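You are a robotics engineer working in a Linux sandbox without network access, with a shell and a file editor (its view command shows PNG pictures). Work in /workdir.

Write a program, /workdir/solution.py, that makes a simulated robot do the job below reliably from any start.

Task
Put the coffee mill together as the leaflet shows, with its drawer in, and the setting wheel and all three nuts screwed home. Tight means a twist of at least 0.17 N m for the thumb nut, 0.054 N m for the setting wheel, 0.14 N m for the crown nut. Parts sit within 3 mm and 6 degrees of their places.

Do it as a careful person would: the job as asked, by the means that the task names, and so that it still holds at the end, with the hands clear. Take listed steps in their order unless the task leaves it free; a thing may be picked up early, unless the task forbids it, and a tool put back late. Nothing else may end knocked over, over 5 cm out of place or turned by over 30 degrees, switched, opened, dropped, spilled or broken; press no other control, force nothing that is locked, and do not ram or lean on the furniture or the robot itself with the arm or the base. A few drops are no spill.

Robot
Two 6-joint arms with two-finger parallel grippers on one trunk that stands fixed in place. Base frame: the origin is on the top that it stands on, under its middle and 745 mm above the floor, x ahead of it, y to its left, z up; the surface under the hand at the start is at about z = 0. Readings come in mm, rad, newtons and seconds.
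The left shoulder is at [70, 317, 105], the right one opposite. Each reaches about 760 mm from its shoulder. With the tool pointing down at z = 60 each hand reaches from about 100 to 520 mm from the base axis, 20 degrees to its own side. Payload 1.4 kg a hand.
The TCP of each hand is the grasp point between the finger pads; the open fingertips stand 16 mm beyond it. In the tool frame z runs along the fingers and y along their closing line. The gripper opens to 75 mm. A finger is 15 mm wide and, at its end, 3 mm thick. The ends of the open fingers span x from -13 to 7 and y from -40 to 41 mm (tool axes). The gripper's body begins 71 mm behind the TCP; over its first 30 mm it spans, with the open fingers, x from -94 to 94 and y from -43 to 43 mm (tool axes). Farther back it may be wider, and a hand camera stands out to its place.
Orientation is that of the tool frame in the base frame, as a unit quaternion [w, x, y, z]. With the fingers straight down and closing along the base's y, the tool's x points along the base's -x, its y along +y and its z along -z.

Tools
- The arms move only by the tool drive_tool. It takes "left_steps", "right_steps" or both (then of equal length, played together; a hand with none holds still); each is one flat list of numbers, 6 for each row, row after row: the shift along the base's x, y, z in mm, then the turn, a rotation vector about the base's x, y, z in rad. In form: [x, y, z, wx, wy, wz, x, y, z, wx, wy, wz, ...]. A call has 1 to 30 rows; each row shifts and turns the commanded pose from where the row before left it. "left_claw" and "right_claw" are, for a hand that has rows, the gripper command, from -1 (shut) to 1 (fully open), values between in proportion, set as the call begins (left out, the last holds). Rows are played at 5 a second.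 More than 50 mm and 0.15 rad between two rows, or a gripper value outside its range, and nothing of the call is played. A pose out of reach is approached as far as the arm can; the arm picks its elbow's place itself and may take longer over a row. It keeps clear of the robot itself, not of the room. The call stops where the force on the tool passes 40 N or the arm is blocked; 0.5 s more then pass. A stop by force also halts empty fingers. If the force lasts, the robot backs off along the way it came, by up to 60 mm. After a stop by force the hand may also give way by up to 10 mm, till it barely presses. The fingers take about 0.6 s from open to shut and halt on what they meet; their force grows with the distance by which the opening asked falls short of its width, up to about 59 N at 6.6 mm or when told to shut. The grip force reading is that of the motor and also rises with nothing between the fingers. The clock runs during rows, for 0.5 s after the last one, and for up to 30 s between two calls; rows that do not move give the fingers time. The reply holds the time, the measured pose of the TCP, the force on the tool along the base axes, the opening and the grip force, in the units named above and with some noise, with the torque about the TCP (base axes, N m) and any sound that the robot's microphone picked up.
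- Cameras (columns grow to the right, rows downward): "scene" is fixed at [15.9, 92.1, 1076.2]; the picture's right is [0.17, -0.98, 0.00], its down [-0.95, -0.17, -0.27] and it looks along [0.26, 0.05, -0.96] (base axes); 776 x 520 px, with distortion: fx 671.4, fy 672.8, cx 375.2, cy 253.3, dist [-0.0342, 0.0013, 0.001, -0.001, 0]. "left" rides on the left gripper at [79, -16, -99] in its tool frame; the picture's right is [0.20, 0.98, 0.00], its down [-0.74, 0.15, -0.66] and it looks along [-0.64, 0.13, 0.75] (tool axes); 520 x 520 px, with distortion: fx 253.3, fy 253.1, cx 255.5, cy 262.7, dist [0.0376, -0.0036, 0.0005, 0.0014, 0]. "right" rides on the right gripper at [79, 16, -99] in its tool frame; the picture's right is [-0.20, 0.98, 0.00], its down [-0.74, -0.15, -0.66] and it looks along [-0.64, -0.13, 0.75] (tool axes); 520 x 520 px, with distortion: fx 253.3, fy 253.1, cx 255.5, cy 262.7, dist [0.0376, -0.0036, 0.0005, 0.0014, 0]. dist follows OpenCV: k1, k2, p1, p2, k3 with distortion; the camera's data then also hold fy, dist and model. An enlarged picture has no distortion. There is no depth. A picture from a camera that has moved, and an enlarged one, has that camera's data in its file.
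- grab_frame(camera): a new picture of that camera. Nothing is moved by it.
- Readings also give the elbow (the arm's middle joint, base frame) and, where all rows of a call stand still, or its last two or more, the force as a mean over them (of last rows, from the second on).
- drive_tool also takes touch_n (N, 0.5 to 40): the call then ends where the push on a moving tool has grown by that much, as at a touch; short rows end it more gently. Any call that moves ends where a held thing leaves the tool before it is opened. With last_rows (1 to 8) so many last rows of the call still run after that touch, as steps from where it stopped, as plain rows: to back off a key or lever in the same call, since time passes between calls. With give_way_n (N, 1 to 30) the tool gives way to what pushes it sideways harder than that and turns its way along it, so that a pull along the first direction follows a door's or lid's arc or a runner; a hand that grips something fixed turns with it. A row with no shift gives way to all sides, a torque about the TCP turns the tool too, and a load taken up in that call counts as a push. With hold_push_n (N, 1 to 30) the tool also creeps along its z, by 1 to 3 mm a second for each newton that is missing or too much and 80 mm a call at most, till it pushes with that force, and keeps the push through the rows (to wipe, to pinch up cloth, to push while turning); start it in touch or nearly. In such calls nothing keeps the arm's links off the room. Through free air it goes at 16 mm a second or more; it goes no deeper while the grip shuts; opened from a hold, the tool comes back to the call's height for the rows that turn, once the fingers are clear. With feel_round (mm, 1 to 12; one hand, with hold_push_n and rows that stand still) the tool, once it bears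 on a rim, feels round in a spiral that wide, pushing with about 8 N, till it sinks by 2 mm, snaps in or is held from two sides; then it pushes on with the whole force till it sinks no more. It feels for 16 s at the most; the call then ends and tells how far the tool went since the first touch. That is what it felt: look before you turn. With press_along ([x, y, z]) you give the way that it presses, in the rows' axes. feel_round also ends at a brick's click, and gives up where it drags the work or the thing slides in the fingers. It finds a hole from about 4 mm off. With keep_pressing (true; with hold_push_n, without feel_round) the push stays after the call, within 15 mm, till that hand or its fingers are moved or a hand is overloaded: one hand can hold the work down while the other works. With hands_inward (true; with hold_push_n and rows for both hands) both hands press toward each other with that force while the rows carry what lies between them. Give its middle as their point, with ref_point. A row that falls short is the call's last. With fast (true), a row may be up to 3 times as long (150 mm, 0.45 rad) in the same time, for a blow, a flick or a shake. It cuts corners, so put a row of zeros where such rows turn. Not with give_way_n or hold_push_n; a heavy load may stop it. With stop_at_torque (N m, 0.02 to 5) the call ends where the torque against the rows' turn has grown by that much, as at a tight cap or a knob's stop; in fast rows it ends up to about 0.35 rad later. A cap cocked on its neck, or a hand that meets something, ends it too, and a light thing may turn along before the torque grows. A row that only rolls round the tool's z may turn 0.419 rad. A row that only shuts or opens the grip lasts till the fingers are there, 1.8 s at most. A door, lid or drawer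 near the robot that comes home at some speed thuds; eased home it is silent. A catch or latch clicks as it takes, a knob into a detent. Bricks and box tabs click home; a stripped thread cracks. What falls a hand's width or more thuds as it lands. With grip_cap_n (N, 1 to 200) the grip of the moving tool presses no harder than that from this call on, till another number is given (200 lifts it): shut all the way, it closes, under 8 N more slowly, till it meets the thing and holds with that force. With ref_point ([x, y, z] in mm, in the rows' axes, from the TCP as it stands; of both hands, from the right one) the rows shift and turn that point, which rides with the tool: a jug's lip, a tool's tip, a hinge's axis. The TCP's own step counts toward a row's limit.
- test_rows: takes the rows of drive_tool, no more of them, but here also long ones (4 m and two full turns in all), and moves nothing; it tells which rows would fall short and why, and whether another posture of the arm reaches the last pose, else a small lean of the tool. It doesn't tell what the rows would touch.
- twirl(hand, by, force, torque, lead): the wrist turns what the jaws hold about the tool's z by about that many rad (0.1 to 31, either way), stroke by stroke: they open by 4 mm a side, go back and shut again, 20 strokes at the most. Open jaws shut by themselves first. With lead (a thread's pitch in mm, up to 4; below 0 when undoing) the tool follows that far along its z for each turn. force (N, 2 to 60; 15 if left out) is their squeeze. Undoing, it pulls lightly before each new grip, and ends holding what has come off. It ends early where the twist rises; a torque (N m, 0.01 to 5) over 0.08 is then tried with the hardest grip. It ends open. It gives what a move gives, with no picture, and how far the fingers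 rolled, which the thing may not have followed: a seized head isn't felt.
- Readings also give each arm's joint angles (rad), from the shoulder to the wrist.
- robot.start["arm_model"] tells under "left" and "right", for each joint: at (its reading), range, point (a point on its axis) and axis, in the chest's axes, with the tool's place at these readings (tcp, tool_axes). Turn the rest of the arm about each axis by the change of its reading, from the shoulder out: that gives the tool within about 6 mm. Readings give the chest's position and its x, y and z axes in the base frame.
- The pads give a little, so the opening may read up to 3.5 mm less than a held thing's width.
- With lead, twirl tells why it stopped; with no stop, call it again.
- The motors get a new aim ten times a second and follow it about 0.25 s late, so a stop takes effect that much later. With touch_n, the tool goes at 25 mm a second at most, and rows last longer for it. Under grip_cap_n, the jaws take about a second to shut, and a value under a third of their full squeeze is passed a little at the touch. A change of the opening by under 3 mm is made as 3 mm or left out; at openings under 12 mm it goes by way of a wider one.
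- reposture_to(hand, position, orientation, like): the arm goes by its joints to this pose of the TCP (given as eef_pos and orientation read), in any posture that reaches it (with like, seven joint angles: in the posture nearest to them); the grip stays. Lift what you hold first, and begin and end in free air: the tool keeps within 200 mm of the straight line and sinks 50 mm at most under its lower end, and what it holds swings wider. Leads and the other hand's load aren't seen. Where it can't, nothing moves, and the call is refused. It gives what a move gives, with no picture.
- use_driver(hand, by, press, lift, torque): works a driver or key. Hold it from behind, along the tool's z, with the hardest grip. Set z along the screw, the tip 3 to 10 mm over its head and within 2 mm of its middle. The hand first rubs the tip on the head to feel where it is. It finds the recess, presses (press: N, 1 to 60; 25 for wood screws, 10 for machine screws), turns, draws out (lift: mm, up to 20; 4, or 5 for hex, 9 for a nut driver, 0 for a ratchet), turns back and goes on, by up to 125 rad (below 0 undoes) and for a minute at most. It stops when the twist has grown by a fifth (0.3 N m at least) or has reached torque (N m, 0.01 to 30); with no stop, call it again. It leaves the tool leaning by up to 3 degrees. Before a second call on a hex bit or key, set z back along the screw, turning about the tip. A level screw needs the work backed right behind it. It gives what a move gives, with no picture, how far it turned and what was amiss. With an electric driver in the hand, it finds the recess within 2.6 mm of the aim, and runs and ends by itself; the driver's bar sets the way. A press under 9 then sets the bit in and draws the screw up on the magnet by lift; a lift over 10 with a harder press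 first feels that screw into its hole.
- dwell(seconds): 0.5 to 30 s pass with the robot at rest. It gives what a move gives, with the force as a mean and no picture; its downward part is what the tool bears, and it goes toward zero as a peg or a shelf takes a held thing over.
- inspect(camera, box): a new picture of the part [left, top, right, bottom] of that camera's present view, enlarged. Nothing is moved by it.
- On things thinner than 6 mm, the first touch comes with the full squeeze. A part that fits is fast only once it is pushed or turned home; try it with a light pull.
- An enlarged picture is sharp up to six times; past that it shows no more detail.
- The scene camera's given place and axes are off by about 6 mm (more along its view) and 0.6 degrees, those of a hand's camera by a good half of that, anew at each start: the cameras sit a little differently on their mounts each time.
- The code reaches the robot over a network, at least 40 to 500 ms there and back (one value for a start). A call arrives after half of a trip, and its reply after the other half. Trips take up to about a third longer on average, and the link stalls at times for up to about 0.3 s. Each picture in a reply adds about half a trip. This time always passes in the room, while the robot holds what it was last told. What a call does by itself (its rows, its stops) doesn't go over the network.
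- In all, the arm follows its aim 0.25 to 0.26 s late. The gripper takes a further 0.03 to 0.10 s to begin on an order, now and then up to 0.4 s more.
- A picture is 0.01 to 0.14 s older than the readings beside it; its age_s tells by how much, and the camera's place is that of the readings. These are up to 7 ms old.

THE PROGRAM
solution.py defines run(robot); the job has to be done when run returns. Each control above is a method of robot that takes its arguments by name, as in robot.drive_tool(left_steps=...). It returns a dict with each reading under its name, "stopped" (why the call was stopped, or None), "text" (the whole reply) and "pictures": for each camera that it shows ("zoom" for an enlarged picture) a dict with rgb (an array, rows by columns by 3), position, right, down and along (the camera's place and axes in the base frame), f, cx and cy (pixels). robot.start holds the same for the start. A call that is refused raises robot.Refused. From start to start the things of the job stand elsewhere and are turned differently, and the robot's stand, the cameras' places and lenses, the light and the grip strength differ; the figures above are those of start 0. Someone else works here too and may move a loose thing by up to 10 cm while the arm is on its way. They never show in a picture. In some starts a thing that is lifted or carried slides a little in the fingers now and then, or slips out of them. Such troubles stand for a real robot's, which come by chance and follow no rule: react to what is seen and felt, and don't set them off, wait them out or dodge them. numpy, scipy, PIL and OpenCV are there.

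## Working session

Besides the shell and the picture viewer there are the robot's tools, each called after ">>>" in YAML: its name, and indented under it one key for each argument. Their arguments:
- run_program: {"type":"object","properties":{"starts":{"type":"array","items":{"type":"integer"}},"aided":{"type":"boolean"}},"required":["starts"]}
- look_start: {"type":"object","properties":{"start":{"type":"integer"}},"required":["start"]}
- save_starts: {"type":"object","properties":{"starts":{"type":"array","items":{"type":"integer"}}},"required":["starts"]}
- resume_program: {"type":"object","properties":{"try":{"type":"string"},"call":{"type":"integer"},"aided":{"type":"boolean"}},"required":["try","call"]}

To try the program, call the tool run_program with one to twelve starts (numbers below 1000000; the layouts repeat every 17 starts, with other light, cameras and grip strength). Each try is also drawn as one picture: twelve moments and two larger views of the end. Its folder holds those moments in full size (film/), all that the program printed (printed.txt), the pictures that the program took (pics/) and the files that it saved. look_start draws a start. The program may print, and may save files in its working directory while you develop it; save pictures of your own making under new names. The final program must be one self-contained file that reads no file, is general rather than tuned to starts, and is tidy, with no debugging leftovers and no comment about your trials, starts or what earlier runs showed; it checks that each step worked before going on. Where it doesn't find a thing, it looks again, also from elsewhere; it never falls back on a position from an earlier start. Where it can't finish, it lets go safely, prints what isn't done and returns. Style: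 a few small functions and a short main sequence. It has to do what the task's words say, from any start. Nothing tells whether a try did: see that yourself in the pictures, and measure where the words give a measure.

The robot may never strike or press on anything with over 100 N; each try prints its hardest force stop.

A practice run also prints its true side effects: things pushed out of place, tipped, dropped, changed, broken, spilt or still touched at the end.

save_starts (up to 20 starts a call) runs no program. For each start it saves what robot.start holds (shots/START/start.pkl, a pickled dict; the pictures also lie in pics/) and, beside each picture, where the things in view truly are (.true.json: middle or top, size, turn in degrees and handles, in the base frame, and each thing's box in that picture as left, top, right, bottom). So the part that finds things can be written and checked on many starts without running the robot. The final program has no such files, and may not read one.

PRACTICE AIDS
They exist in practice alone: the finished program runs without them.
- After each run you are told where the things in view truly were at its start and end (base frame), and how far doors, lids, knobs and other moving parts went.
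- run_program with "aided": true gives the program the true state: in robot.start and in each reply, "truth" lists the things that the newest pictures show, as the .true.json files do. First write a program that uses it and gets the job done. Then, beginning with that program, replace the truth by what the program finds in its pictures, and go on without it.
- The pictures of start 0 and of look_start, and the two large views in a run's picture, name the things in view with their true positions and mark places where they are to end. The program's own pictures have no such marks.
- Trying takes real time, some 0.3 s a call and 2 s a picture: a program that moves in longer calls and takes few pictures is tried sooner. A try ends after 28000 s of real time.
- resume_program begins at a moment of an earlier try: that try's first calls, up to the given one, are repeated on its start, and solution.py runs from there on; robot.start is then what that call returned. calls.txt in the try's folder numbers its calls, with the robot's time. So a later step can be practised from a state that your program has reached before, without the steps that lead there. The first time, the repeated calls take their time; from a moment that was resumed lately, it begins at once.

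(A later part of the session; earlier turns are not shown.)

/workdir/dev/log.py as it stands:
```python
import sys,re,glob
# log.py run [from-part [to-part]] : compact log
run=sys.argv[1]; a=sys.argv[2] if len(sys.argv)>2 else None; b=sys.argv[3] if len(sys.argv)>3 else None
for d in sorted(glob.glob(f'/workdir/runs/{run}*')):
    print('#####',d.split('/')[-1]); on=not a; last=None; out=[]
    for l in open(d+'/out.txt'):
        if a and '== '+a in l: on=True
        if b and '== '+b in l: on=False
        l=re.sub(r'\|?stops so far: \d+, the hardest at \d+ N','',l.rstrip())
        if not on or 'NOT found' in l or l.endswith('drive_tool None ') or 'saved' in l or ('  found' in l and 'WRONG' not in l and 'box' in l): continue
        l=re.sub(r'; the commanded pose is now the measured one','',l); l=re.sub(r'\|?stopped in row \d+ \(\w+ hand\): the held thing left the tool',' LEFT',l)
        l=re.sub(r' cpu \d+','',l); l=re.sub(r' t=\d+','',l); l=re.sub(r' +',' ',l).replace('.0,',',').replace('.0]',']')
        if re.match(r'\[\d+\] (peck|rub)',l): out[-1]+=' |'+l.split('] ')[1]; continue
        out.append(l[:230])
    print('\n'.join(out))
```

>>> run_program:
  starts: [155,156,157,158,159,160,161,162,163,164,165,166]
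  aided: true

```text
start 155: the program ran to its end; ended at 2203 s after 1212 calls; force stops 0; side effects: none; picture: runs/054_start155/film.png
truly, at the start (base frame, mm): mill box middle [290.0, 180.0, 69.0], turned -92.0 degrees; grounds drawer middle [255.0, 519.0, 29.0], turned -85.0 degrees; burr seat middle [274.0, 386.0, 21.0], turned 5.0 degrees; burr ring middle [400.0, 466.0, 18.0], turned -85.0 degrees; burr spindle middle [413.0, 391.0, 64.0], turned -85.0 degrees; bean hopper middle [443.0, -175.0, 24.0], turned -88.0 degrees; brass pillar middle [396.0, 568.0, 33.0], turned -85.0 degrees; brass pillar middle [400.0, 523.0, 33.0], turned -85.0 degrees; bearing bridge middle [410.0, -86.0, 19.0], turned 2.0 degrees; thrust washer middle [275.0, -90.0, 18.0], turned -88.0 degrees; mill crank middle [347.0, -25.0, 34.0], turned 2.0 degrees; thumb nut middle [262.0, -151.0, 14.0], turned -88.0 degrees; thumb nut middle [264.0, -206.0, 14.0], turned -88.0 degrees; setting wheel middle [327.0, -144.0, 13.0], turned -88.0 degrees; crown nut middle [329.0, -204.0, 17.0], turned -88.0 degrees; burr board middle [325.0, 463.0, 11.0], turned -85.0 degrees
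truly, at the end (base frame, mm): mill box middle [249.0, 100.0, 69.0], turned -82.0 degrees; grounds drawer middle [235.0, 98.0, 31.0], turned -82.0 degrees; burr seat middle [257.0, 101.0, 66.0], turned -82.0 degrees; burr ring middle [257.0, 101.0, 77.0], turned 152.0 degrees; burr spindle middle [257.0, 101.0, 111.0], turned -172.0 degrees; bean hopper middle [257.0, 101.0, 97.0], turned -23.0 degrees; brass pillar middle [264.0, 51.0, 92.0], turned -170.0 degrees; brass pillar middle [251.0, 151.0, 92.0], turned -169.0 degrees; bearing bridge middle [257.0, 101.0, 120.0], turned -82.0 degrees; mill crank middle [260.0, 81.0, 161.0], turned -82.0 degrees; thumb nut middle [264.0, 51.0, 129.0], turned -58.0 degrees; thumb nut middle [250.0, 150.0, 129.0], turned -30.0 degrees; setting wheel middle [257.0, 101.0, 133.0], turned -80.0 degrees; crown nut middle [257.0, 101.0, 160.0], turned 38.0 degrees; burr board middle [325.0, 463.0, 11.0], turned -85.0 degrees
Trouble with the burr ring: dropped.
Trouble with the crank: dropped.
Trouble with the crank: the crank is out of reach.

start 156: the program ran to its end; ended at 2084 s after 1122 calls; force stops 0; side effects: none; picture: runs/054_start156/film.png
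truly, at the start (base frame, mm): mill box middle [380.0, 196.0, 69.0], turned -71.0 degrees; grounds drawer middle [288.0, 544.0, 29.0], turned -96.0 degrees; burr seat middle [279.0, 410.0, 21.0], turned -6.0 degrees; burr ring middle [419.0, 463.0, 18.0], turned -96.0 degrees; burr spindle middle [415.0, 387.0, 64.0], turned -96.0 degrees; bean hopper middle [429.0, -186.0, 24.0], turned -94.0 degrees; brass pillar middle [435.0, 563.0, 33.0], turned -96.0 degrees; brass pillar middle [430.0, 518.0, 33.0], turned -96.0 degrees; bearing bridge middle [405.0, -94.0, 19.0], turned -4.0 degrees; thrust washer middle [271.0, -84.0, 18.0], turned -94.0 degrees; mill crank middle [349.0, -27.0, 34.0], turned -4.0 degrees; thumb nut middle [251.0, -143.0, 14.0], turned -94.0 degrees; thumb nut middle [247.0, -198.0, 14.0], turned -94.0 degrees; setting wheel middle [317.0, -143.0, 13.0], turned -94.0 degrees; crown nut middle [312.0, -203.0, 17.0], turned -94.0 degrees; crank board middle [354.0, -116.0, 8.0], turned -94.0 degrees
truly, at the end (base frame, mm): mill box middle [242.0, 102.0, 69.0], turned -78.0 degrees; grounds drawer middle [227.0, 98.0, 31.0], turned -78.0 degrees; burr seat middle [250.0, 103.0, 66.0], turned -79.0 degrees; burr ring middle [250.0, 103.0, 77.0], turned -168.0 degrees; burr spindle middle [242.0, 80.0, 105.0], turned -157.0 degrees; bean hopper middle [249.0, 102.0, 99.0], turned -18.0 degrees; brass pillar middle [240.0, 152.0, 92.0], turned -165.0 degrees; brass pillar middle [260.0, 54.0, 92.0], turned -162.0 degrees; bearing bridge middle [250.0, 103.0, 120.0], turned -78.0 degrees; thrust washer middle [237.0, 101.0, 76.0], turned 108.0 degrees; mill crank middle [349.0, -27.0, 34.0], turned -4.0 degrees; thumb nut middle [260.0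, 54.0, 129.0], turned -60.0 degrees; thumb nut middle [240.0, 152.0, 129.0], turned -28.0 degrees; setting wheel middle [167.0, -218.0, 5.0], turned 155.0 degrees; crown nut middle [312.0, -203.0, 17.0], turned -94.0 degrees; burr board middle [345.0, 475.0, 11.0], turned -97.0 degrees
Trouble with the bridge: the bridge doesn't go down.
Trouble with the bridge: the mill isn't where it was.
Trouble with the bridge: the right hand was stopped: it fell short.
Trouble with the bridge: the right hand was stopped: it fell short.
Trouble with the bridge: the mill isn't where it was.
Trouble with the setting wheel: the fingers missed the setting wheel.
Trouble with the setting wheel: the fingers missed the setting wheel.
Trouble with the setting wheel: the fingers missed the setting wheel.
Trouble with the setting wheel: the fingers missed the setting wheel.
Trouble with the setting wheel: the fingers missed the setting wheel.
Trouble with the setting wheel: the fingers missed the setting wheel.
Trouble with the setting wheel: the fingers missed the setting wheel.
Stopped: the setting wheel couldn't be put on. Not done: setting wheel, crank, crown nut.

start 157: the program ran to its end; ended at 1678 s after 1071 calls; force stops 0; side effects: none; picture: runs/054_start157/film.png
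truly, at the start (base frame, mm): mill box middle [380.0, 207.0, 69.0], turned -60.0 degrees; grounds drawer middle [283.0, 537.0, 29.0], turned -92.0 degrees; burr seat middle [285.0, 403.0, 21.0], turned -2.0 degrees; burr ring middle [420.0, 467.0, 18.0], turned -92.0 degrees; burr spindle middle [423.0, 391.0, 64.0], turned -92.0 degrees; bean hopper middle [428.0, -171.0, 24.0], turned -89.0 degrees; brass pillar middle [429.0, 569.0, 33.0], turned -92.0 degrees; brass pillar middle [427.0, 523.0, 33.0], turned -92.0 degrees; bearing bridge middle [395.0, -82.0, 19.0], turned 1.0 degrees; thrust washer middle [260.0, -85.0, 18.0], turned -89.0 degrees; mill crank middle [333.0, -21.0, 34.0], turned 1.0 degrees; thumb nut middle [247.0, -146.0, 14.0], turned -89.0 degrees; thumb nut middle [248.0, -201.0, 14.0], turned -89.0 degrees; setting wheel middle [312.0, -139.0, 13.0], turned -89.0 degrees; crown nut middle [313.0, -199.0, 17.0], turned -89.0 degrees; crank board middle [346.0, -108.0, 8.0], turned -89.0 degrees
truly, at the end (base frame, mm): mill box middle [252.0, 105.0, 69.0], turned -81.0 degrees; grounds drawer middle [238.0, 103.0, 31.0], turned -81.0 degrees; burr seat middle [260.0, 107.0, 66.0], turned -81.0 degrees; burr ring middle [260.0, 108.0, 77.0], turned -170.0 degrees; burr spindle middle [261.0, 107.0, 111.0], turned 99.0 degrees; bean hopper middle [260.0, 107.0, 97.0], turned -20.0 degrees; brass pillar middle [253.0, 156.0, 92.0], turned 165.0 degrees; brass pillar middle [269.0, 57.0, 92.0], turned -177.0 degrees; bearing bridge middle [261.0, 107.0, 120.0], turned -81.0 degrees; mill crank middle [264.0, 87.0, 161.0], turned -81.0 degrees; thumb nut middle [252.0, 156.0, 129.0], turned -35.0 degrees; thumb nut middle [268.0, 57.0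, 129.0], turned -59.0 degrees; setting wheel middle [261.0, 107.0, 133.0], turned -140.0 degrees; crown nut middle [261.0, 107.0, 160.0], turned -42.0 degrees; burr board middle [346.0, 473.0, 11.0], turned -92.0 degrees
Trouble with the first pillar: dropped.

start 158: the program ran to its end; ended at 1210 s after 631 calls; force stops 0; side effects: none; picture: runs/054_start158/film.png
truly, at the start (base frame, mm): mill box middle [322.0, 195.0, 69.0], turned -96.0 degrees; grounds drawer middle [285.0, 524.0, 29.0], turned -89.0 degrees; burr seat middle [294.0, 390.0, 21.0], turned 1.0 degrees; burr ring middle [426.0, 461.0, 18.0], turned -89.0 degrees; burr spindle middle [432.0, 385.0, 64.0], turned -89.0 degrees; bean hopper middle [446.0, -169.0, 24.0], turned -90.0 degrees; brass pillar middle [428.0, 563.0, 33.0], turned -89.0 degrees; brass pillar middle [429.0, 517.0, 33.0], turned -89.0 degrees; bearing bridge middle [415.0, -79.0, 19.0], turned 0.0 degrees; thrust washer middle [280.0, -80.0, 18.0], turned -90.0 degrees; mill crank middle [354.0, -16.0, 34.0], turned 0.0 degrees; thumb nut middle [266.0, -140.0, 14.0], turned -90.0 degrees; thumb nut middle [266.0, -195.0, 14.0], turned -90.0 degrees; setting wheel middle [331.0, -134.0, 13.0], turned -90.0 degrees; crown nut middle [331.0, -194.0, 17.0], turned -90.0 degrees; crank board middle [365.0, -104.0, 8.0], turned -90.0 degrees
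truly, at the end (base frame, mm): mill box middle [224.0, 108.0, 69.0], turned -90.0 degrees; grounds drawer middle [209.0, 107.0, 31.0], turned -90.0 degrees; burr seat middle [233.0, 108.0, 67.0], turned -90.0 degrees; burr ring middle [233.0, 109.0, 77.0], turned -179.0 degrees; burr spindle middle [233.0, 108.0, 111.0], turned -120.0 degrees; bean hopper middle [232.0, 105.0, 100.0], turned -29.0 degrees; brass pillar middle [448.0, 608.0, 7.0], turned 103.0 degrees; brass pillar middle [233.0, 158.0, 92.0], turned -143.0 degrees; bearing bridge middle [415.0, -79.0, 19.0], turned 0.0 degrees; thrust washer middle [280.0, -80.0, 18.0], turned -90.0 degrees; mill crank middle [354.0, -16.0, 34.0], turned 0.0 degrees; thumb nut middle [266.0, -140.0, 14.0], turned -90.0 degrees; thumb nut middle [266.0, -195.0, 14.0], turned -90.0 degrees; setting wheel middle [331.0, -134.0, 13.0], turned -90.0 degrees; crown nut middle [331.0, -194.0, 17.0], turned -90.0 degrees; burr board middle [351.0, 467.0, 11.0], turned -88.0 degrees
Trouble with the burr seat: dropped.
Trouble with the second pillar: the mill isn't where it was.
Trouble with the second pillar: the mill isn't where it was.
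Trouble with the second pillar: the mill isn't where it was.
Trouble with the second pillar: the mill isn't where it was.
Trouble with the second pillar: the mill isn't where it was.
Trouble with the second pillar: the mill isn't where it was.
Trouble with the second pillar: the mill isn't where it was.
Stopped: the second pillar couldn't be put on. Not done: second pillar, bridge, first thumb nut, second thumb nut, thrust washer, setting wheel, crank, crown nut.

start 159: the program ran to its end; ended at 2130 s after 1169 calls; force stops 0; side effects: none; picture: runs/054_start159/film.png
truly, at the start (base frame, mm): mill box middle [377.0, 183.0, 69.0], turned -96.0 degrees; grounds drawer middle [283.0, 522.0, 29.0], turned -94.0 degrees; burr seat middle [280.0, 388.0, 21.0], turned -4.0 degrees; burr ring middle [418.0, 446.0, 18.0], turned -94.0 degrees; burr spindle middle [417.0, 370.0, 64.0], turned -94.0 degrees; bean hopper middle [421.0, -191.0, 24.0], turned -88.0 degrees; brass pillar middle [430.0, 548.0, 33.0], turned -94.0 degrees; brass pillar middle [427.0, 502.0, 33.0], turned -94.0 degrees; bearing bridge middle [389.0, -102.0, 19.0], turned 2.0 degrees; thrust washer middle [254.0, -106.0, 18.0], turned -88.0 degrees; mill crank middle [326.0, -41.0, 34.0], turned 2.0 degrees; thumb nut middle [241.0, -166.0, 14.0], turned -88.0 degrees; thumb nut middle [242.0, -221.0, 14.0], turned -88.0 degrees; setting wheel middle [305.0, -159.0, 13.0], turned -88.0 degrees; crown nut middle [307.0, -219.0, 17.0], turned -88.0 degrees; crank board middle [340.0, -128.0, 8.0], turned -88.0 degrees
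truly, at the end (base frame, mm): mill box middle [230.0, 89.0, 69.0], turned -92.0 degrees; grounds drawer middle [216.0, 88.0, 31.0], turned -92.0 degrees; burr seat middle [239.0, 88.0, 66.0], turned -93.0 degrees; burr ring middle [239.0, 88.0, 77.0], turned -123.0 degrees; burr spindle middle [238.0, 88.0, 111.0], turned 179.0 degrees; bean hopper middle [239.0, 88.0, 97.0], turned -33.0 degrees; brass pillar middle [236.0, 39.0, 92.0], turned 171.0 degrees; brass pillar middle [240.0, 138.0, 92.0], turned -148.0 degrees; bearing bridge middle [238.0, 88.0, 120.0], turned -93.0 degrees; mill crank middle [238.0, 67.0, 161.0], turned -92.0 degrees; thumb nut middle [236.0, 38.0, 129.0], turned -43.0 degrees; thumb nut middle [240.0, 138.0, 129.0], turned -40.0 degrees; setting wheel middle [238.0, 87.0, 133.0], turned -87.0 degrees; crown nut middle [238.0, 87.0, 160.0], turned 10.0 degrees; burr board middle [342.0, 457.0, 11.0], turned -94.0 degrees
Trouble with the burr ring: dropped.

start 160: the program ran to its end; ended at 1640 s after 652 calls; force stops 1, the hardest at 40 N; side effects: none; picture: runs/054_start160/film.png
truly, at the start (base frame, mm): mill box middle [377.0, 193.0, 69.0], turned -107.0 degrees; grounds drawer middle [294.0, 518.0, 29.0], turned -95.0 degrees; burr seat middle [290.0, 384.0, 21.0], turned -5.0 degrees; burr ring middle [428.0, 442.0, 18.0], turned -95.0 degrees; burr spindle middle [427.0, 365.0, 64.0], turned -95.0 degrees; bean hopper middle [425.0, -161.0, 24.0], turned -89.0 degrees; brass pillar middle [441.0, 543.0, 33.0], turned -95.0 degrees; brass pillar middle [437.0, 497.0, 33.0], turned -95.0 degrees; bearing bridge middle [393.0, -72.0, 19.0], turned 1.0 degrees; thrust washer middle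 [258.0, -76.0, 18.0], turned -89.0 degrees; mill crank middle [330.0, -11.0, 34.0], turned 1.0 degrees; thumb nut middle [245.0, -136.0, 14.0], turned -89.0 degrees; thumb nut middle [246.0, -191.0, 14.0], turned -89.0 degrees; setting wheel middle [309.0, -129.0, 13.0], turned -89.0 degrees; crown nut middle [311.0, -189.0, 17.0], turned -89.0 degrees; crank board middle [344.0, -98.0, 8.0], turned -89.0 degrees
truly, at the end (base frame, mm): mill box middle [254.0, 114.0, 69.0], turned -82.0 degrees; grounds drawer middle [240.0, 113.0, 31.0], turned -82.0 degrees; burr seat middle [262.0, 115.0, 67.0], turned -83.0 degrees; burr ring middle [262.0, 115.0, 77.0], turned -178.0 degrees; burr spindle middle [262.0, 115.0, 111.0], turned -142.0 degrees; bean hopper middle [262.0, 115.0, 97.0], turned -29.0 degrees; brass pillar middle [255.0, 165.0, 92.0], turned -153.0 degrees; brass pillar middle [351.0, 113.0, 25.0], turned -148.0 degrees; bearing bridge middle [393.0, -72.0, 19.0], turned 1.0 degrees; thrust washer middle [258.0, -76.0, 18.0], turned -89.0 degrees; mill crank middle [330.0, -11.0, 34.0], turned 1.0 degrees; thumb nut middle [245.0, -136.0, 14.0], turned -89.0 degrees; setting wheel middle [309.0, -129.0, 13.0], turned -89.0 degrees; crown nut middle [311.0, -189.0, 17.0], turned -89.0 degrees; burr board middle [353.0, 452.0, 11.0], turned -95.0 degrees
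Trouble with the drawer: the drawer isn't seen between the fingers.
Trouble with the drawer: the drawer has slipped.
Trouble with the second pillar: the left hand was stopped: stopped in row 18 (left hand): the held thing left the tool; the commanded pose is now the measured one.
Trouble with the second pillar: the second pillar is out of reach.
Trouble with the second pillar: the second pillar is out of reach.
Trouble with the second pillar: the second pillar is out of reach.
Trouble with the second pillar: the second pillar is out of reach.
Trouble with the second pillar: the second pillar is out of reach.
Trouble with the second pillar: the second pillar is out of reach.
Stopped: the second pillar couldn't be put on. Not done: second pillar, bridge, first thumb nut, second thumb nut, thrust washer, setting wheel, crank, crown nut.

start 161: the program ran to its end; ended at 2146 s after 1202 calls; force stops 0; side effects: none; picture: runs/054_start161/film.png
truly, at the start (base frame, mm): mill box middle [301.0, 203.0, 69.0], turned -72.0 degrees; grounds drawer middle [264.0, 511.0, 29.0], turned -86.0 degrees; burr seat middle [279.0, 378.0, 21.0], turned 4.0 degrees; burr ring middle [407.0, 454.0, 18.0], turned -86.0 degrees; burr spindle middle [417.0, 378.0, 64.0], turned -86.0 degrees; bean hopper middle [435.0, -170.0, 24.0], turned -90.0 degrees; brass pillar middle [406.0, 556.0, 33.0], turned -86.0 degrees; brass pillar middle [409.0, 510.0, 33.0], turned -86.0 degrees; bearing bridge middle [405.0, -80.0, 19.0], turned 0.0 degrees; thrust washer middle [270.0, -80.0, 18.0], turned -90.0 degrees; mill crank middle [344.0, -17.0, 34.0], turned 0.0 degrees; thumb nut middle [255.0, -140.0, 14.0], turned -90.0 degrees; thumb nut middle [255.0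, -195.0, 14.0], turned -90.0 degrees; setting wheel middle [320.0, -135.0, 13.0], turned -90.0 degrees; crown nut middle [320.0, -195.0, 17.0], turned -90.0 degrees; crank board middle [355.0, -105.0, 8.0], turned -90.0 degrees
truly, at the end (base frame, mm): mill box middle [205.0, 100.0, 69.0], turned -91.0 degrees; grounds drawer middle [191.0, 100.0, 31.0], turned -91.0 degrees; burr seat middle [215.0, 100.0, 66.0], turned -91.0 degrees; burr ring middle [215.0, 99.0, 77.0], turned 149.0 degrees; burr spindle middle [214.0, 99.0, 111.0], turned 179.0 degrees; bean hopper middle [215.0, 99.0, 97.0], turned -31.0 degrees; brass pillar middle [215.0, 149.0, 92.0], turned -154.0 degrees; brass pillar middle [213.0, 50.0, 92.0], turned -178.0 degrees; bearing bridge middle [214.0, 99.0, 120.0], turned -91.0 degrees; mill crank middle [214.0, 80.0, 161.0], turned -91.0 degrees; thumb nut middle [215.0, 150.0, 129.0], turned -38.0 degrees; thumb nut middle [213.0, 50.0, 129.0], turned -67.0 degrees; setting wheel middle [214.0, 99.0, 133.0], turned -90.0 degrees; crown nut middle [214.0, 99.0, 160.0], turned -108.0 degrees; burr board middle [332.0, 453.0, 11.0], turned -86.0 degrees
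Trouble with the burr seat: dropped.
Trouble with the bridge: dropped.
Trouble with the crown nut: dropped.

start 162: the program ran to its end; ended at 2791 s after 1530 calls; force stops 5, the hardest at 47 N; side effects: none; picture: runs/054_start162/film.png
truly, at the start (base frame, mm): mill box middle [298.0, 214.0, 69.0], turned -80.0 degrees; grounds drawer middle [275.0, 508.0, 29.0], turned -87.0 degrees; burr seat middle [288.0, 375.0, 21.0], turned 3.0 degrees; burr ring middle [417.0, 449.0, 18.0], turned -87.0 degrees; burr spindle middle [426.0, 374.0, 64.0], turned -87.0 degrees; bean hopper middle [424.0, -169.0, 24.0], turned -89.0 degrees; brass pillar middle [417.0, 551.0, 33.0], turned -87.0 degrees; brass pillar middle [419.0, 506.0, 33.0], turned -87.0 degrees; bearing bridge middle [392.0, -79.0, 19.0], turned 1.0 degrees; thrust washer middle [257.0, -81.0, 18.0], turned -89.0 degrees; mill crank middle [330.0, -17.0, 34.0], turned 1.0 degrees; thumb nut middle [243.0, -142.0, 14.0], turned -89.0 degrees; thumb nut middle [244.0, -197.0, 14.0], turned -89.0 degrees; setting wheel middle [308.0, -136.0, 13.0], turned -89.0 degrees; crown nut middle [309.0, -196.0, 17.0], turned -89.0 degrees; crank board middle [343.0, -105.0, 8.0], turned -89.0 degrees
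truly, at the end (base frame, mm): mill box middle [220.0, 100.0, 69.0], turned -91.0 degrees; grounds drawer middle [206.0, 100.0, 31.0], turned -91.0 degrees; burr seat middle [228.0, 99.0, 66.0], turned -90.0 degrees; burr ring middle [228.0, 99.0, 77.0], turned -179.0 degrees; burr spindle middle [229.0, 99.0, 111.0], turned 96.0 degrees; bean hopper middle [228.0, 99.0, 97.0], turned -27.0 degrees; brass pillar middle [229.0, 149.0, 92.0], turned -144.0 degrees; brass pillar middle [227.0, 50.0, 92.0], turned -174.0 degrees; bearing bridge middle [229.0, 100.0, 120.0], turned -91.0 degrees; thrust washer middle [229.0, 99.0, 125.0], turned 102.0 degrees; mill crank middle [229.0, 119.0, 161.0], turned 91.0 degrees; thumb nut middle [228.0, 49.0, 129.0], turned 98.0 degrees; thumb nut middle [229.0, 149.0, 129.0], turned -38.0 degrees; setting wheel middle [229.0, 99.0, 133.0], turned -48.0 degrees; crown nut middle [229.0, 99.0, 160.0], turned -27.0 degrees; burr board middle [347.0, 458.0, 11.0], turned -87.0 degrees
Trouble with the spindle: dropped.
Trouble with the spindle: the spindle is out of reach.
Trouble with the spindle: the spindle isn't where it was.
Trouble with the bridge: dropped.
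Trouble with the first thumb nut: dropped.
Trouble with the first thumb nut: the first thumb nut isn't where it was.
Trouble with the first thumb nut: the fingers missed the first thumb nut.
Trouble with the first thumb nut: the fingers missed the first thumb nut.
Trouble with the first thumb nut: the fingers missed the first thumb nut.
Trouble with the first thumb nut: the fingers missed the first thumb nut.
Trouble with the thrust washer: the fingers missed the thrust washer.
Stopped: the drawer doesn't stay shut. Not done: drawer.

start 163: the program ran to its end; ended at 1363 s after 776 calls; force stops 0; side effects: none; picture: runs/054_start163/film.png
truly, at the start (base frame, mm): mill box middle [219.0, 204.0, 69.0], turned -73.0 degrees; grounds drawer middle [189.0, 539.0, 29.0], turned -93.0 degrees; burr seat middle [188.0, 404.0, 21.0], turned -3.0 degrees; burr ring middle [324.0, 465.0, 18.0], turned -93.0 degrees; burr spindle middle [325.0, 389.0, 64.0], turned -93.0 degrees; bean hopper middle [335.0, -199.0, 24.0], turned -88.0 degrees; brass pillar middle [335.0, 566.0, 33.0], turned -93.0 degrees; brass pillar middle [332.0, 521.0, 33.0], turned -93.0 degrees; bearing bridge middle [302.0, -110.0, 19.0], turned 2.0 degrees; thrust washer middle [167.0, -114.0, 18.0], turned -88.0 degrees; mill crank middle [239.0, -49.0, 34.0], turned 2.0 degrees; thumb nut middle [154.0, -175.0, 14.0], turned -88.0 degrees; thumb nut middle [156.0, -230.0, 14.0], turned -88.0 degrees; setting wheel middle [219.0, -167.0, 13.0], turned -88.0 degrees; crown nut middle [221.0, -227.0, 17.0], turned -88.0 degrees; burr board middle [250.0, 473.0, 11.0], turned -93.0 degrees
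truly, at the end (base frame, mm): mill box middle [236.0, 90.0, 69.0], turned -90.0 degrees; grounds drawer middle [222.0, 91.0, 31.0], turned -90.0 degrees; burr seat middle [244.0, 91.0, 67.0], turned -90.0 degrees; burr ring middle [244.0, 91.0, 77.0], turned 175.0 degrees; burr spindle middle [244.0, 91.0, 111.0], turned -150.0 degrees; bean hopper middle [244.0, 91.0, 97.0], turned -31.0 degrees; brass pillar middle [243.0, 40.0, 92.0], turned 145.0 degrees; brass pillar middle [244.0, 140.0, 92.0], turned -141.0 degrees; bearing bridge middle [244.0, 90.0, 121.0], turned -90.0 degrees; thrust washer middle [167.0, -114.0, 18.0], turned -88.0 degrees; mill crank middle [239.0, -49.0, 34.0], turned 2.0 degrees; thumb nut middle [154.0, -175.0, 14.0], turned -88.0 degrees; thumb nut middle [156.0, -230.0, 14.0], turned -88.0 degrees; setting wheel middle [219.0, -167.0, 13.0], turned -88.0 degrees; crown nut middle [221.0, -227.0, 17.0], turned -88.0 degrees; burr board middle [249.0, 473.0, 11.0], turned -93.0 degrees
Trouble with the drawer: the drawer doesn't sit right.
Trouble with the drawer: the drawer doesn't sit right.
Trouble with the first thumb nut: the left hand was stopped: stopped in row 13 (left hand): the arm was blocked (arm near the other arm); the commanded pose is now the measured one.
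Trouble with the first thumb nut: the fingers missed the first thumb nut.
Trouble with the first thumb nut: the fingers missed the first thumb nut.
Trouble with the first thumb nut: the fingers missed the first thumb nut.
Trouble with the first thumb nut: the fingers missed the first thumb nut.
Trouble with the first thumb nut: the fingers missed the first thumb nut.
Trouble with the first thumb nut: the fingers missed the first thumb nut.
Stopped: the first thumb nut couldn't be put on. Not done: first thumb nut, second thumb nut, thrust washer, setting wheel, crank, crown nut.

start 164: the program ran to its end; ended at 942 s after 410 calls; force stops 0; side effects: none; picture: runs/054_start164/film.png
truly, at the start (base frame, mm): mill box middle [317.0, -96.0, 69.0], turned -89.0 degrees; grounds drawer middle [244.0, 302.0, 29.0], turned -97.0 degrees; burr seat middle [233.0, 168.0, 21.0], turned -7.0 degrees; burr ring middle [374.0, 219.0, 18.0], turned -97.0 degrees; burr spindle middle [369.0, 143.0, 64.0], turned -97.0 degrees; bean hopper middle [389.0, -404.0, 24.0], turned -90.0 degrees; brass pillar middle [391.0, 320.0, 33.0], turned -97.0 degrees; brass pillar middle [386.0, 274.0, 33.0], turned -97.0 degrees; bearing bridge middle [359.0, -314.0, 19.0], turned 0.0 degrees; thrust washer middle [224.0, -314.0, 18.0], turned -90.0 degrees; mill crank middle [298.0, -251.0, 34.0], turned 0.0 degrees; thumb nut middle [209.0, -374.0, 14.0], turned -90.0 degrees; thumb nut middle [209.0, -429.0, 14.0], turned -90.0 degrees; setting wheel middle [274.0, -369.0, 13.0], turned -90.0 degrees; crown nut middle [274.0, -429.0, 17.0], turned -90.0 degrees; crank board middle [309.0, -339.0, 8.0], turned -90.0 degrees
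truly, at the end (base frame, mm): mill box middle [229.0, -82.0, 69.0], turned 93.0 degrees; grounds drawer middle [243.0, -82.0, 31.0], turned 93.0 degrees; burr seat middle [221.0, -83.0, 67.0], turned -87.0 degrees; burr ring middle [221.0, -83.0, 77.0], turned -173.0 degrees; burr spindle middle [369.0, 143.0, 64.0], turned -97.0 degrees; bean hopper middle [389.0, -404.0, 24.0], turned -90.0 degrees; brass pillar middle [391.0, 320.0, 33.0], turned -97.0 degrees; brass pillar middle [386.0, 274.0, 33.0], turned -97.0 degrees; bearing bridge middle [359.0, -314.0, 19.0], turned 0.0 degrees; thrust washer middle [224.0, -314.0, 18.0], turned -90.0 degrees; mill crank middle [298.0, -251.0, 34.0], turned 0.0 degrees; thumb nut middle [209.0, -374.0, 14.0], turned -90.0 degrees; thumb nut middle [209.0, -429.0, 14.0], turned -90.0 degrees; setting wheel middle [274.0, -369.0, 13.0], turned -90.0 degrees; crown nut middle [274.0, -429.0, 17.0], turned -90.0 degrees; crank board middle [309.0, -339.0, 8.0], turned -90.0 degrees
Trouble with the spindle: the left hand doesn't reach.
Trouble with the spindle: the left hand doesn't reach.
Trouble with the spindle: the left hand doesn't reach.
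Trouble with the spindle: the left hand doesn't reach.
Trouble with the spindle: the left hand doesn't reach.
Trouble with the spindle: the left hand doesn't reach.
Trouble with the spindle: the left hand doesn't reach.
Stopped: the spindle couldn't be put on. Not done: spindle, hopper, first pillar, second pillar, bridge, first thumb nut, second thumb nut, thrust washer, setting wheel, crank, crown nut.

start 165: the program ran to its end; ended at 2470 s after 1238 calls; force stops 0; side effects: none; picture: runs/054_start165/film.png
truly, at the start (base frame, mm): mill box middle [333.0, 199.0, 69.0], turned -93.0 degrees; grounds drawer middle [260.0, 497.0, 29.0], turned -86.0 degrees; burr seat middle [276.0, 364.0, 21.0], turned 4.0 degrees; burr ring middle [404.0, 442.0, 18.0], turned -86.0 degrees; burr spindle middle [415.0, 366.0, 64.0], turned -86.0 degrees; bean hopper middle [432.0, -187.0, 24.0], turned -84.0 degrees; brass pillar middle [401.0, 544.0, 33.0], turned -86.0 degrees; brass pillar middle [405.0, 498.0, 33.0], turned -86.0 degrees; bearing bridge middle [392.0, -101.0, 19.0], turned 6.0 degrees; thrust washer middle [258.0, -115.0, 18.0], turned -84.0 degrees; mill crank middle [325.0, -44.0, 34.0], turned 6.0 degrees; thumb nut middle [249.0, -176.0, 14.0], turned -84.0 degrees; thumb nut middle [255.0, -230.0, 14.0], turned -84.0 degrees; setting wheel middle [314.0, -164.0, 13.0], turned -84.0 degrees; crown nut middle [320.0, -224.0, 17.0], turned -84.0 degrees; crank board middle [345.0, -131.0, 8.0], turned -84.0 degrees
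truly, at the end (base frame, mm): mill box middle [238.0, 89.0, 69.0], turned -91.0 degrees; grounds drawer middle [223.0, 89.0, 31.0], turned -91.0 degrees; burr seat middle [246.0, 89.0, 66.0], turned -91.0 degrees; burr ring middle [246.0, 88.0, 77.0], turned 176.0 degrees; burr spindle middle [246.0, 88.0, 111.0], turned -92.0 degrees; bean hopper middle [246.0, 88.0, 97.0], turned -2.0 degrees; brass pillar middle [245.0, 39.0, 92.0], turned -177.0 degrees; brass pillar middle [248.0, 139.0, 92.0], turned -145.0 degrees; bearing bridge middle [246.0, 89.0, 120.0], turned -92.0 degrees; mill crank middle [246.0, 68.0, 161.0], turned -91.0 degrees; thumb nut middle [247.0, 139.0, 129.0], turned -15.0 degrees; thumb nut middle [245.0, 39.0, 129.0], turned -49.0 degrees; setting wheel middle [246.0, 88.0, 133.0], turned -2.0 degrees; crown nut middle [246.0, 88.0, 160.0], turned -13.0 degrees; burr board middle [329.0, 440.0, 11.0], turned -86.0 degrees
Trouble with the hopper: dropped.
Trouble with the bridge: the bridge has slipped.

start 166: the program ran to its end; ended at 2210 s after 1165 calls; force stops 0; side effects: none; picture: runs/054_start166/film.png
truly, at the start (base frame, mm): mill box middle [350.0, -71.0, 69.0], turned -81.0 degrees; grounds drawer middle [282.0, 305.0, 29.0], turned -97.0 degrees; burr seat middle [271.0, 171.0, 21.0], turned -7.0 degrees; burr ring middle [412.0, 222.0, 18.0], turned -97.0 degrees; burr spindle middle [407.0, 146.0, 64.0], turned -97.0 degrees; bean hopper middle [424.0, -389.0, 24.0], turned -85.0 degrees; brass pillar middle [430.0, 323.0, 33.0], turned -97.0 degrees; brass pillar middle [424.0, 277.0, 33.0], turned -97.0 degrees; bearing bridge middle [386.0, -302.0, 19.0], turned 5.0 degrees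; thrust washer middle [252.0, -313.0, 18.0], turned -85.0 degrees; mill crank middle [320.0, -244.0, 34.0], turned 5.0 degrees; thumb nut middle [242.0, -374.0, 14.0], turned -85.0 degrees; setting wheel middle [306.0, -364.0, 13.0], turned -85.0 degrees; crown nut middle [311.0, -424.0, 17.0], turned -85.0 degrees; crank board middle [339.0, -331.0, 8.0], turned -85.0 degrees; burr board middle [338.0, 235.0, 11.0], turned -97.0 degrees
truly, at the end (base frame, mm): mill box middle [235.0, -90.0, 69.0], turned 89.0 degrees; grounds drawer middle [249.0, -91.0, 31.0], turned 89.0 degrees; burr seat middle [226.0, -89.0, 66.0], turned -91.0 degrees; burr ring middle [226.0, -88.0, 77.0], turned 178.0 degrees; burr spindle middle [227.0, -89.0, 111.0], turned 179.0 degrees; bean hopper middle [226.0, -88.0, 97.0], turned -2.0 degrees; brass pillar middle [226.0, -140.0, 92.0], turned 120.0 degrees; brass pillar middle [228.0, -39.0, 92.0], turned -151.0 degrees; bearing bridge middle [227.0, -89.0, 120.0], turned 89.0 degrees; mill crank middle [345.0, -189.0, 16.0], turned 30.0 degrees; thumb nut middle [226.0, -140.0, 129.0], turned -19.0 degrees; thumb nut middle [227.0, -40.0, 129.0], turned 6.0 degrees; setting wheel middle [227.0, -89.0, 133.0], turned -68.0 degrees; crown nut middle [311.0, -424.0, 17.0], turned -85.0 degrees; crank board middle [339.0, -331.0, 8.0], turned -85.0 degrees
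Trouble with the drawer: the drawer doesn't sit right.
Trouble with the drawer: the drawer doesn't sit right.
Trouble with the drawer: the drawer is out of reach.
Trouble with the burr seat: the box isn't where it was.
Trouble with the burr seat: the drawer doesn't stay shut.
Trouble with the crank: dropped.
Trouble with the crank: the crank is out of reach.
Trouble with the crank: the crank is out of reach.
Trouble with the crank: the crank is out of reach.
Trouble with the crank: the crank is out of reach.
Trouble with the crank: the crank is out of reach.
Trouble with the crank: the crank is out of reach.
Stopped: the crank couldn't be put on. Not done: crank, crown nut.
```

```bash
cd /workdir && python3 dev/log.py 054_start156 spindle "first thumb" | cut -c1-260
```

```text
##### 054_start156
[237] == spindle
[248] took left 9.2 r 357 spin 10 hold [-1. 1. -2. 1. 0. -0.]
[270] sits True [ -1.1 -0.4 0. 0. 0. 117.6] [([-0.7, -0.3, 69.5], -60, 0)]
[270] == hopper
[278] took right 3.0 r 376 spin 7 hold [ 0. -1. -0. -1. -1. -4.] |rub 1
[305] sits True [ -1.2 0.1 0. -0. -0. -119.5] [([0.4, 0.5, 81], 61, 0)]
[305] == first pillar
[313] took left 12.2 r 454 spin 12 hold [ 1. -2. -2. 1. 0. -1.] |rub 0 |rub 1
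[350] sits True [-0.3 -0.1 0. 0. 0. 89.1] [([-49.4, -0.7, 66.6], -86, 0), ([-377.8, 239.7, 7.7], -16, 0)]
[350] == second pillar
[362] took left 12.2 r 424 spin 7 hold [ 0. -1. 0. 1. 0. -0.]
[399] sits True [-0.2 0.2 0. 0. 0. 86.6] [([-49.4, -0.7, 66.6], -86, 0), ([51.1, 0.6, 66.6], -85, 0)]
[399] == bridge
[410] took left 19.6 r 520 spin 46 hold [ 1. 0. -4. 1. -1. 0.] |rub 1 |rub 2 |peck 122.3 |rub 0 |rub 1 |rub 2 |peck 118.1 |rub 4 |rub 5 |rub 6 |peck 117.9 |rub 8 |rub 9 |rub 10 |peck 118.0 |rub 12
[503] TROUBLE the bridge doesn't go down ['attach', 'put_down', 'lower'] [([253, 104, 125], -81, 1, [122, 128])]
[510] == bridge |peck 147.2 |peck 142.5 |rub 0 |rub 1 |rub 2 |peck 118.7 |rub 4 |rub 5 |rub 6 |peck 118.5 |rub 8 |rub 9 |rub 10
[596] TROUBLE the mill isn't where it was ['attach', 'put_down', 'lower', 'compare', 'fit_mill'] [([251, 100, 125], -80, 0, [122, 128])]
[607] put (406.5,-91.1,15.5 yaw 176.8 tilt 0.0)
[608] >> drive_tool None right hand out of reach, approached as far as the arm can: row 10 (row 10: the arm would meet the other arm; short by 8.0 mm and 0.035 rad)
[608] TROUBLE the right hand was stopped: it fell short ['recover', 'find', 'lookouts', 'overlook', 'move', 'withdraw', 'travel'] [([405, -95, 19], -4, 0, [16, 22])]
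[610] >> drive_tool None right hand out of reach, approached as far as the arm can: row 2 (row 2: the arm would meet the other arm; short by 18.0 mm and 0.0 rad)
[611] >> drive_tool None right hand out of reach, approached as far as the arm can: row 2 (row 2: the arm would meet the other arm; short by 17.0 mm and 0.052 rad)
[611] TROUBLE the right hand was stopped: it fell short ['recover', 'find', 'lookouts', 'overlook', 'move', 'withdraw', 'travel'] [([405, -95, 19], -4, 0, [16, 22])]
[623] found bridge [622] (405.4,-91.1,11.9 yaw 176.6 tilt 0.7) [0, 4, -4] 1
[623] == bridge
[633] took left 19.6 r 524 spin 46 hold [-1. -0. -2. 1. -0. 0.] |peck 134.9
[665] TROUBLE the mill isn't where it was ['attach', 'put_down', 'lower', 'compare', 'fit_mill'] [([249, 98, 141], -80, 1, [138, 145])]
[673] == bridge |rub 0
[720] sits True [ -1. -0. 0. -0. -0. -179.5] [([0.6, 0.5, 118], 0, 0)]
```

```bash
cd /workdir && python3 dev/log.py 054_start158 spindle | cut -c1-220 | head -40; python3 dev/log.py 054_start164 "burr seat" | cut -c1-220 | head -30
```

```text
##### 054_start158
[290] == spindle
[298] took left 9.0 r 373 spin 13 hold [-0. -2. -2. 0. -0. -1.]
[317] sits True [ -0.3 -0.3 0. 0. 0. 150.6] [([0, 0.5, 69.5], -30, 0)]
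[317] == hopper
[326] took right 2.9 r 379 spin 10 hold [ 0. -0. -0. -0. -1. -3.]
[351] sits True [ 0.3 0.8 0. -0. -0. -120.1] [([1, 1.5, 81], 60, 0)]
[351] == first pillar
[363] took left 12.2 r 422 spin 0 hold [ 1. -2. -1. -0. -0. -0.]
[395] sits True [ -0.2 -0.2 0. 0. 0. 120.7] [([-458, 196.5, 7.6], 2, 0), ([-50, 0.5, 66.6], -52, 0)]
[395] == second pillar
[404] took left 12.2 r 447 spin 6 hold [-0. -0. -2. 0. 0. -0.]
[431] TROUBLE the mill isn't where it was ['attach', 'put_down', 'lower', 'compare', 'fit_mill'] [([233, 58, 134], -173, 1, [108, 159]), ([233, 158, 92], -143, 0, [67, 118])]
[441] == second pillar
[456] TROUBLE the mill isn't where it was ['attach', 'present', 'steer', 'compare', 'fit_mill'] [([233, 59, 169], -170, 0, [143, 194]), ([233, 158, 92], -143, 0, [67, 118])]
[465] put (422.1,564.9,6.4 yaw 90.7 tilt 0.0)
[474] found second pillar [473] (421.7,566,6.9 yaw 90.7 tilt 0.0) [-7, -1, -1] 0
[474] == second pillar
[482] took left 12.2 r 447 spin 6 hold [-0. -1. -1. 1. -0. -1.]
[490] TROUBLE the mill isn't where it was ['attach', 'present', 'steer', 'compare', 'fit_mill'] [([233, 58, 167], -171, 0, [142, 193]), ([233, 158, 92], -143, 0, [67, 118])]
[500] == second pillar
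[512] TROUBLE the mill isn't where it was ['attach', 'present', 'steer', 'compare', 'fit_mill'] [([233, 59, 169], -171, 0, [144, 195]), ([233, 158, 92], -143, 0, [67, 118])]
[521] put (421.4,566.1,6.5 yaw 90.7 tilt 0.0)
[530] found second pillar [529] (421.5,566.1,6.9 yaw 90.7 tilt 0.0) [-7, -1, -1] 0
[530] == second pillar
[539] took left 12.3 r 446 spin 6 hold [-1. 1. -4. 1. -0. -0.]
[549] TROUBLE the mill isn't where it was ['attach', 'present', 'steer', 'compare', 'fit_mill'] [([234, 57, 167], -172, 1, [142, 192]), ([233, 158, 92], -143, 0, [67, 118])]
[559] == second pillar
[573] TROUBLE the mill isn't where it was ['attach', 'present', 'steer', 'compare', 'fit_mill'] [([234, 58, 168], -172, 0, [143, 193]), ([233, 158, 92], -143, 0, [67, 118])]
[582] put (421,565.8,6.4 yaw 90.7 tilt 0.0)
[591] found second pillar [590] (422,566.3,6.9 yaw 90.7 tilt 0.0) [-7, -2, -1] 0
[591] == second pillar
[601] took left 12.0 r 447 spin 6 hold [-0. -1. 1. 0. -0. -1.]
[617] TROUBLE the mill isn't where it was ['attach', 'present', 'steer', 'compare', 'fit_mill'] [([231, 55, 170], -173, 1, [145, 196]), ([233, 158, 92], -143, 0, [67, 118])]
[628] put (421.4,566.4,6.2 yaw 90.7 tilt 0.0)
##### 054_start164
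[196] == burr seat
[205] MOVED mill box [317. -92. 69.] [235. -73. 69.] 122.0 0
[213] box left (230,-75,0.0 yaw 100.0 tilt 0.0) (234,-80.9,0.2 yaw 119.6 tilt 0.0)
[223] MOVED mill box [228. -72. 69.] [230. -82. 69.] 97.0 0
[230] box right (230,-90,0.0 yaw 90.0 tilt 0.0) (233.7,-84.5,-0.3 yaw 91.9 tilt 0.0)
[234] drawer out 4.2 [([-0.6, -64.9, 10.8], -1, 0, [10, 51])]
[249] drawer out 0.6 [([-0.7, -60.8, 10.8], 0, 0, [10, 51])]
[257] took left 61.6 r 223 spin 27 hold [-1. -0. -2. 1. -0. -0.] |rub 1
[301] sits True [-0.1 0.4 0. 0. 0. -0.4] [([-0.5, 0.5, 62.5], -180, 0)]
[301] == burr ring
[309] took left 51.2 r 329 spin 6 hold [ 0. 1. -0. -1. -0. -0.]
[328] sits True [ 0. 0.1 0. 0. 0. 93.2] [([-0.6, -0.5, 67], 94, 0)]
[328] == spindle
[337] took left 9.2 r 356 spin 12 hold [-1. 1. 12. 7. -5. 0.]
[345] >> drive_tool None left hand out of reach, approached as far as the arm can: row 1 (row 1: joint 4 at its end (1 is at the shoulder); short by 9.0 mm and 0.035 rad)
[348] >> drive_tool None left hand out of reach, approached as far as the arm can: row 1 (row 1: joint 4 at its end (1 is at the shoulder); short by 7.0 mm and 0.035 rad)
[350] >> drive_tool None left hand out of reach, approached as far as the arm can: row 1 (row 1: joint 4 at its end (1 is at the shoulder); short by 7.0 mm and 0.035 rad)
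[355] TROUBLE the left hand doesn't reach ['attach', 'present', 'steer', 'aim', 'path'] [([225, -88, 130], -86, 5, [77, 183])]
[356] >> drive_tool None left hand out of reach, approached as far as the arm can: row 1 (row 1: joint 4 at its end (1 is at the shoulder); short by 4.0 mm and 0.0 rad)
[362] == spindle
[363] TROUBLE the left hand doesn't reach ['attach', 'present', 'over'] [([263, 426, 139], -27, 9, [84, 193])]
[369] == spindle
[370] TROUBLE the left hand doesn't reach ['attach', 'present', 'over'] [([262, 425, 136], -28, 9, [82, 191])]
[376] == spindle
[377] TROUBLE the left hand doesn't reach ['attach', 'present', 'over'] [([266, 425, 135], -28, 9, [80, 189])]
[383] == spindle
[384] TROUBLE the left hand doesn't reach ['attach', 'present', 'over'] [([265, 427, 135], -28, 9, [80, 189])]
[390] == spindle
[391] TROUBLE the left hand doesn't reach ['attach', 'present', 'over'] [([264, 427, 134], -28, 9, [80, 188])]
```

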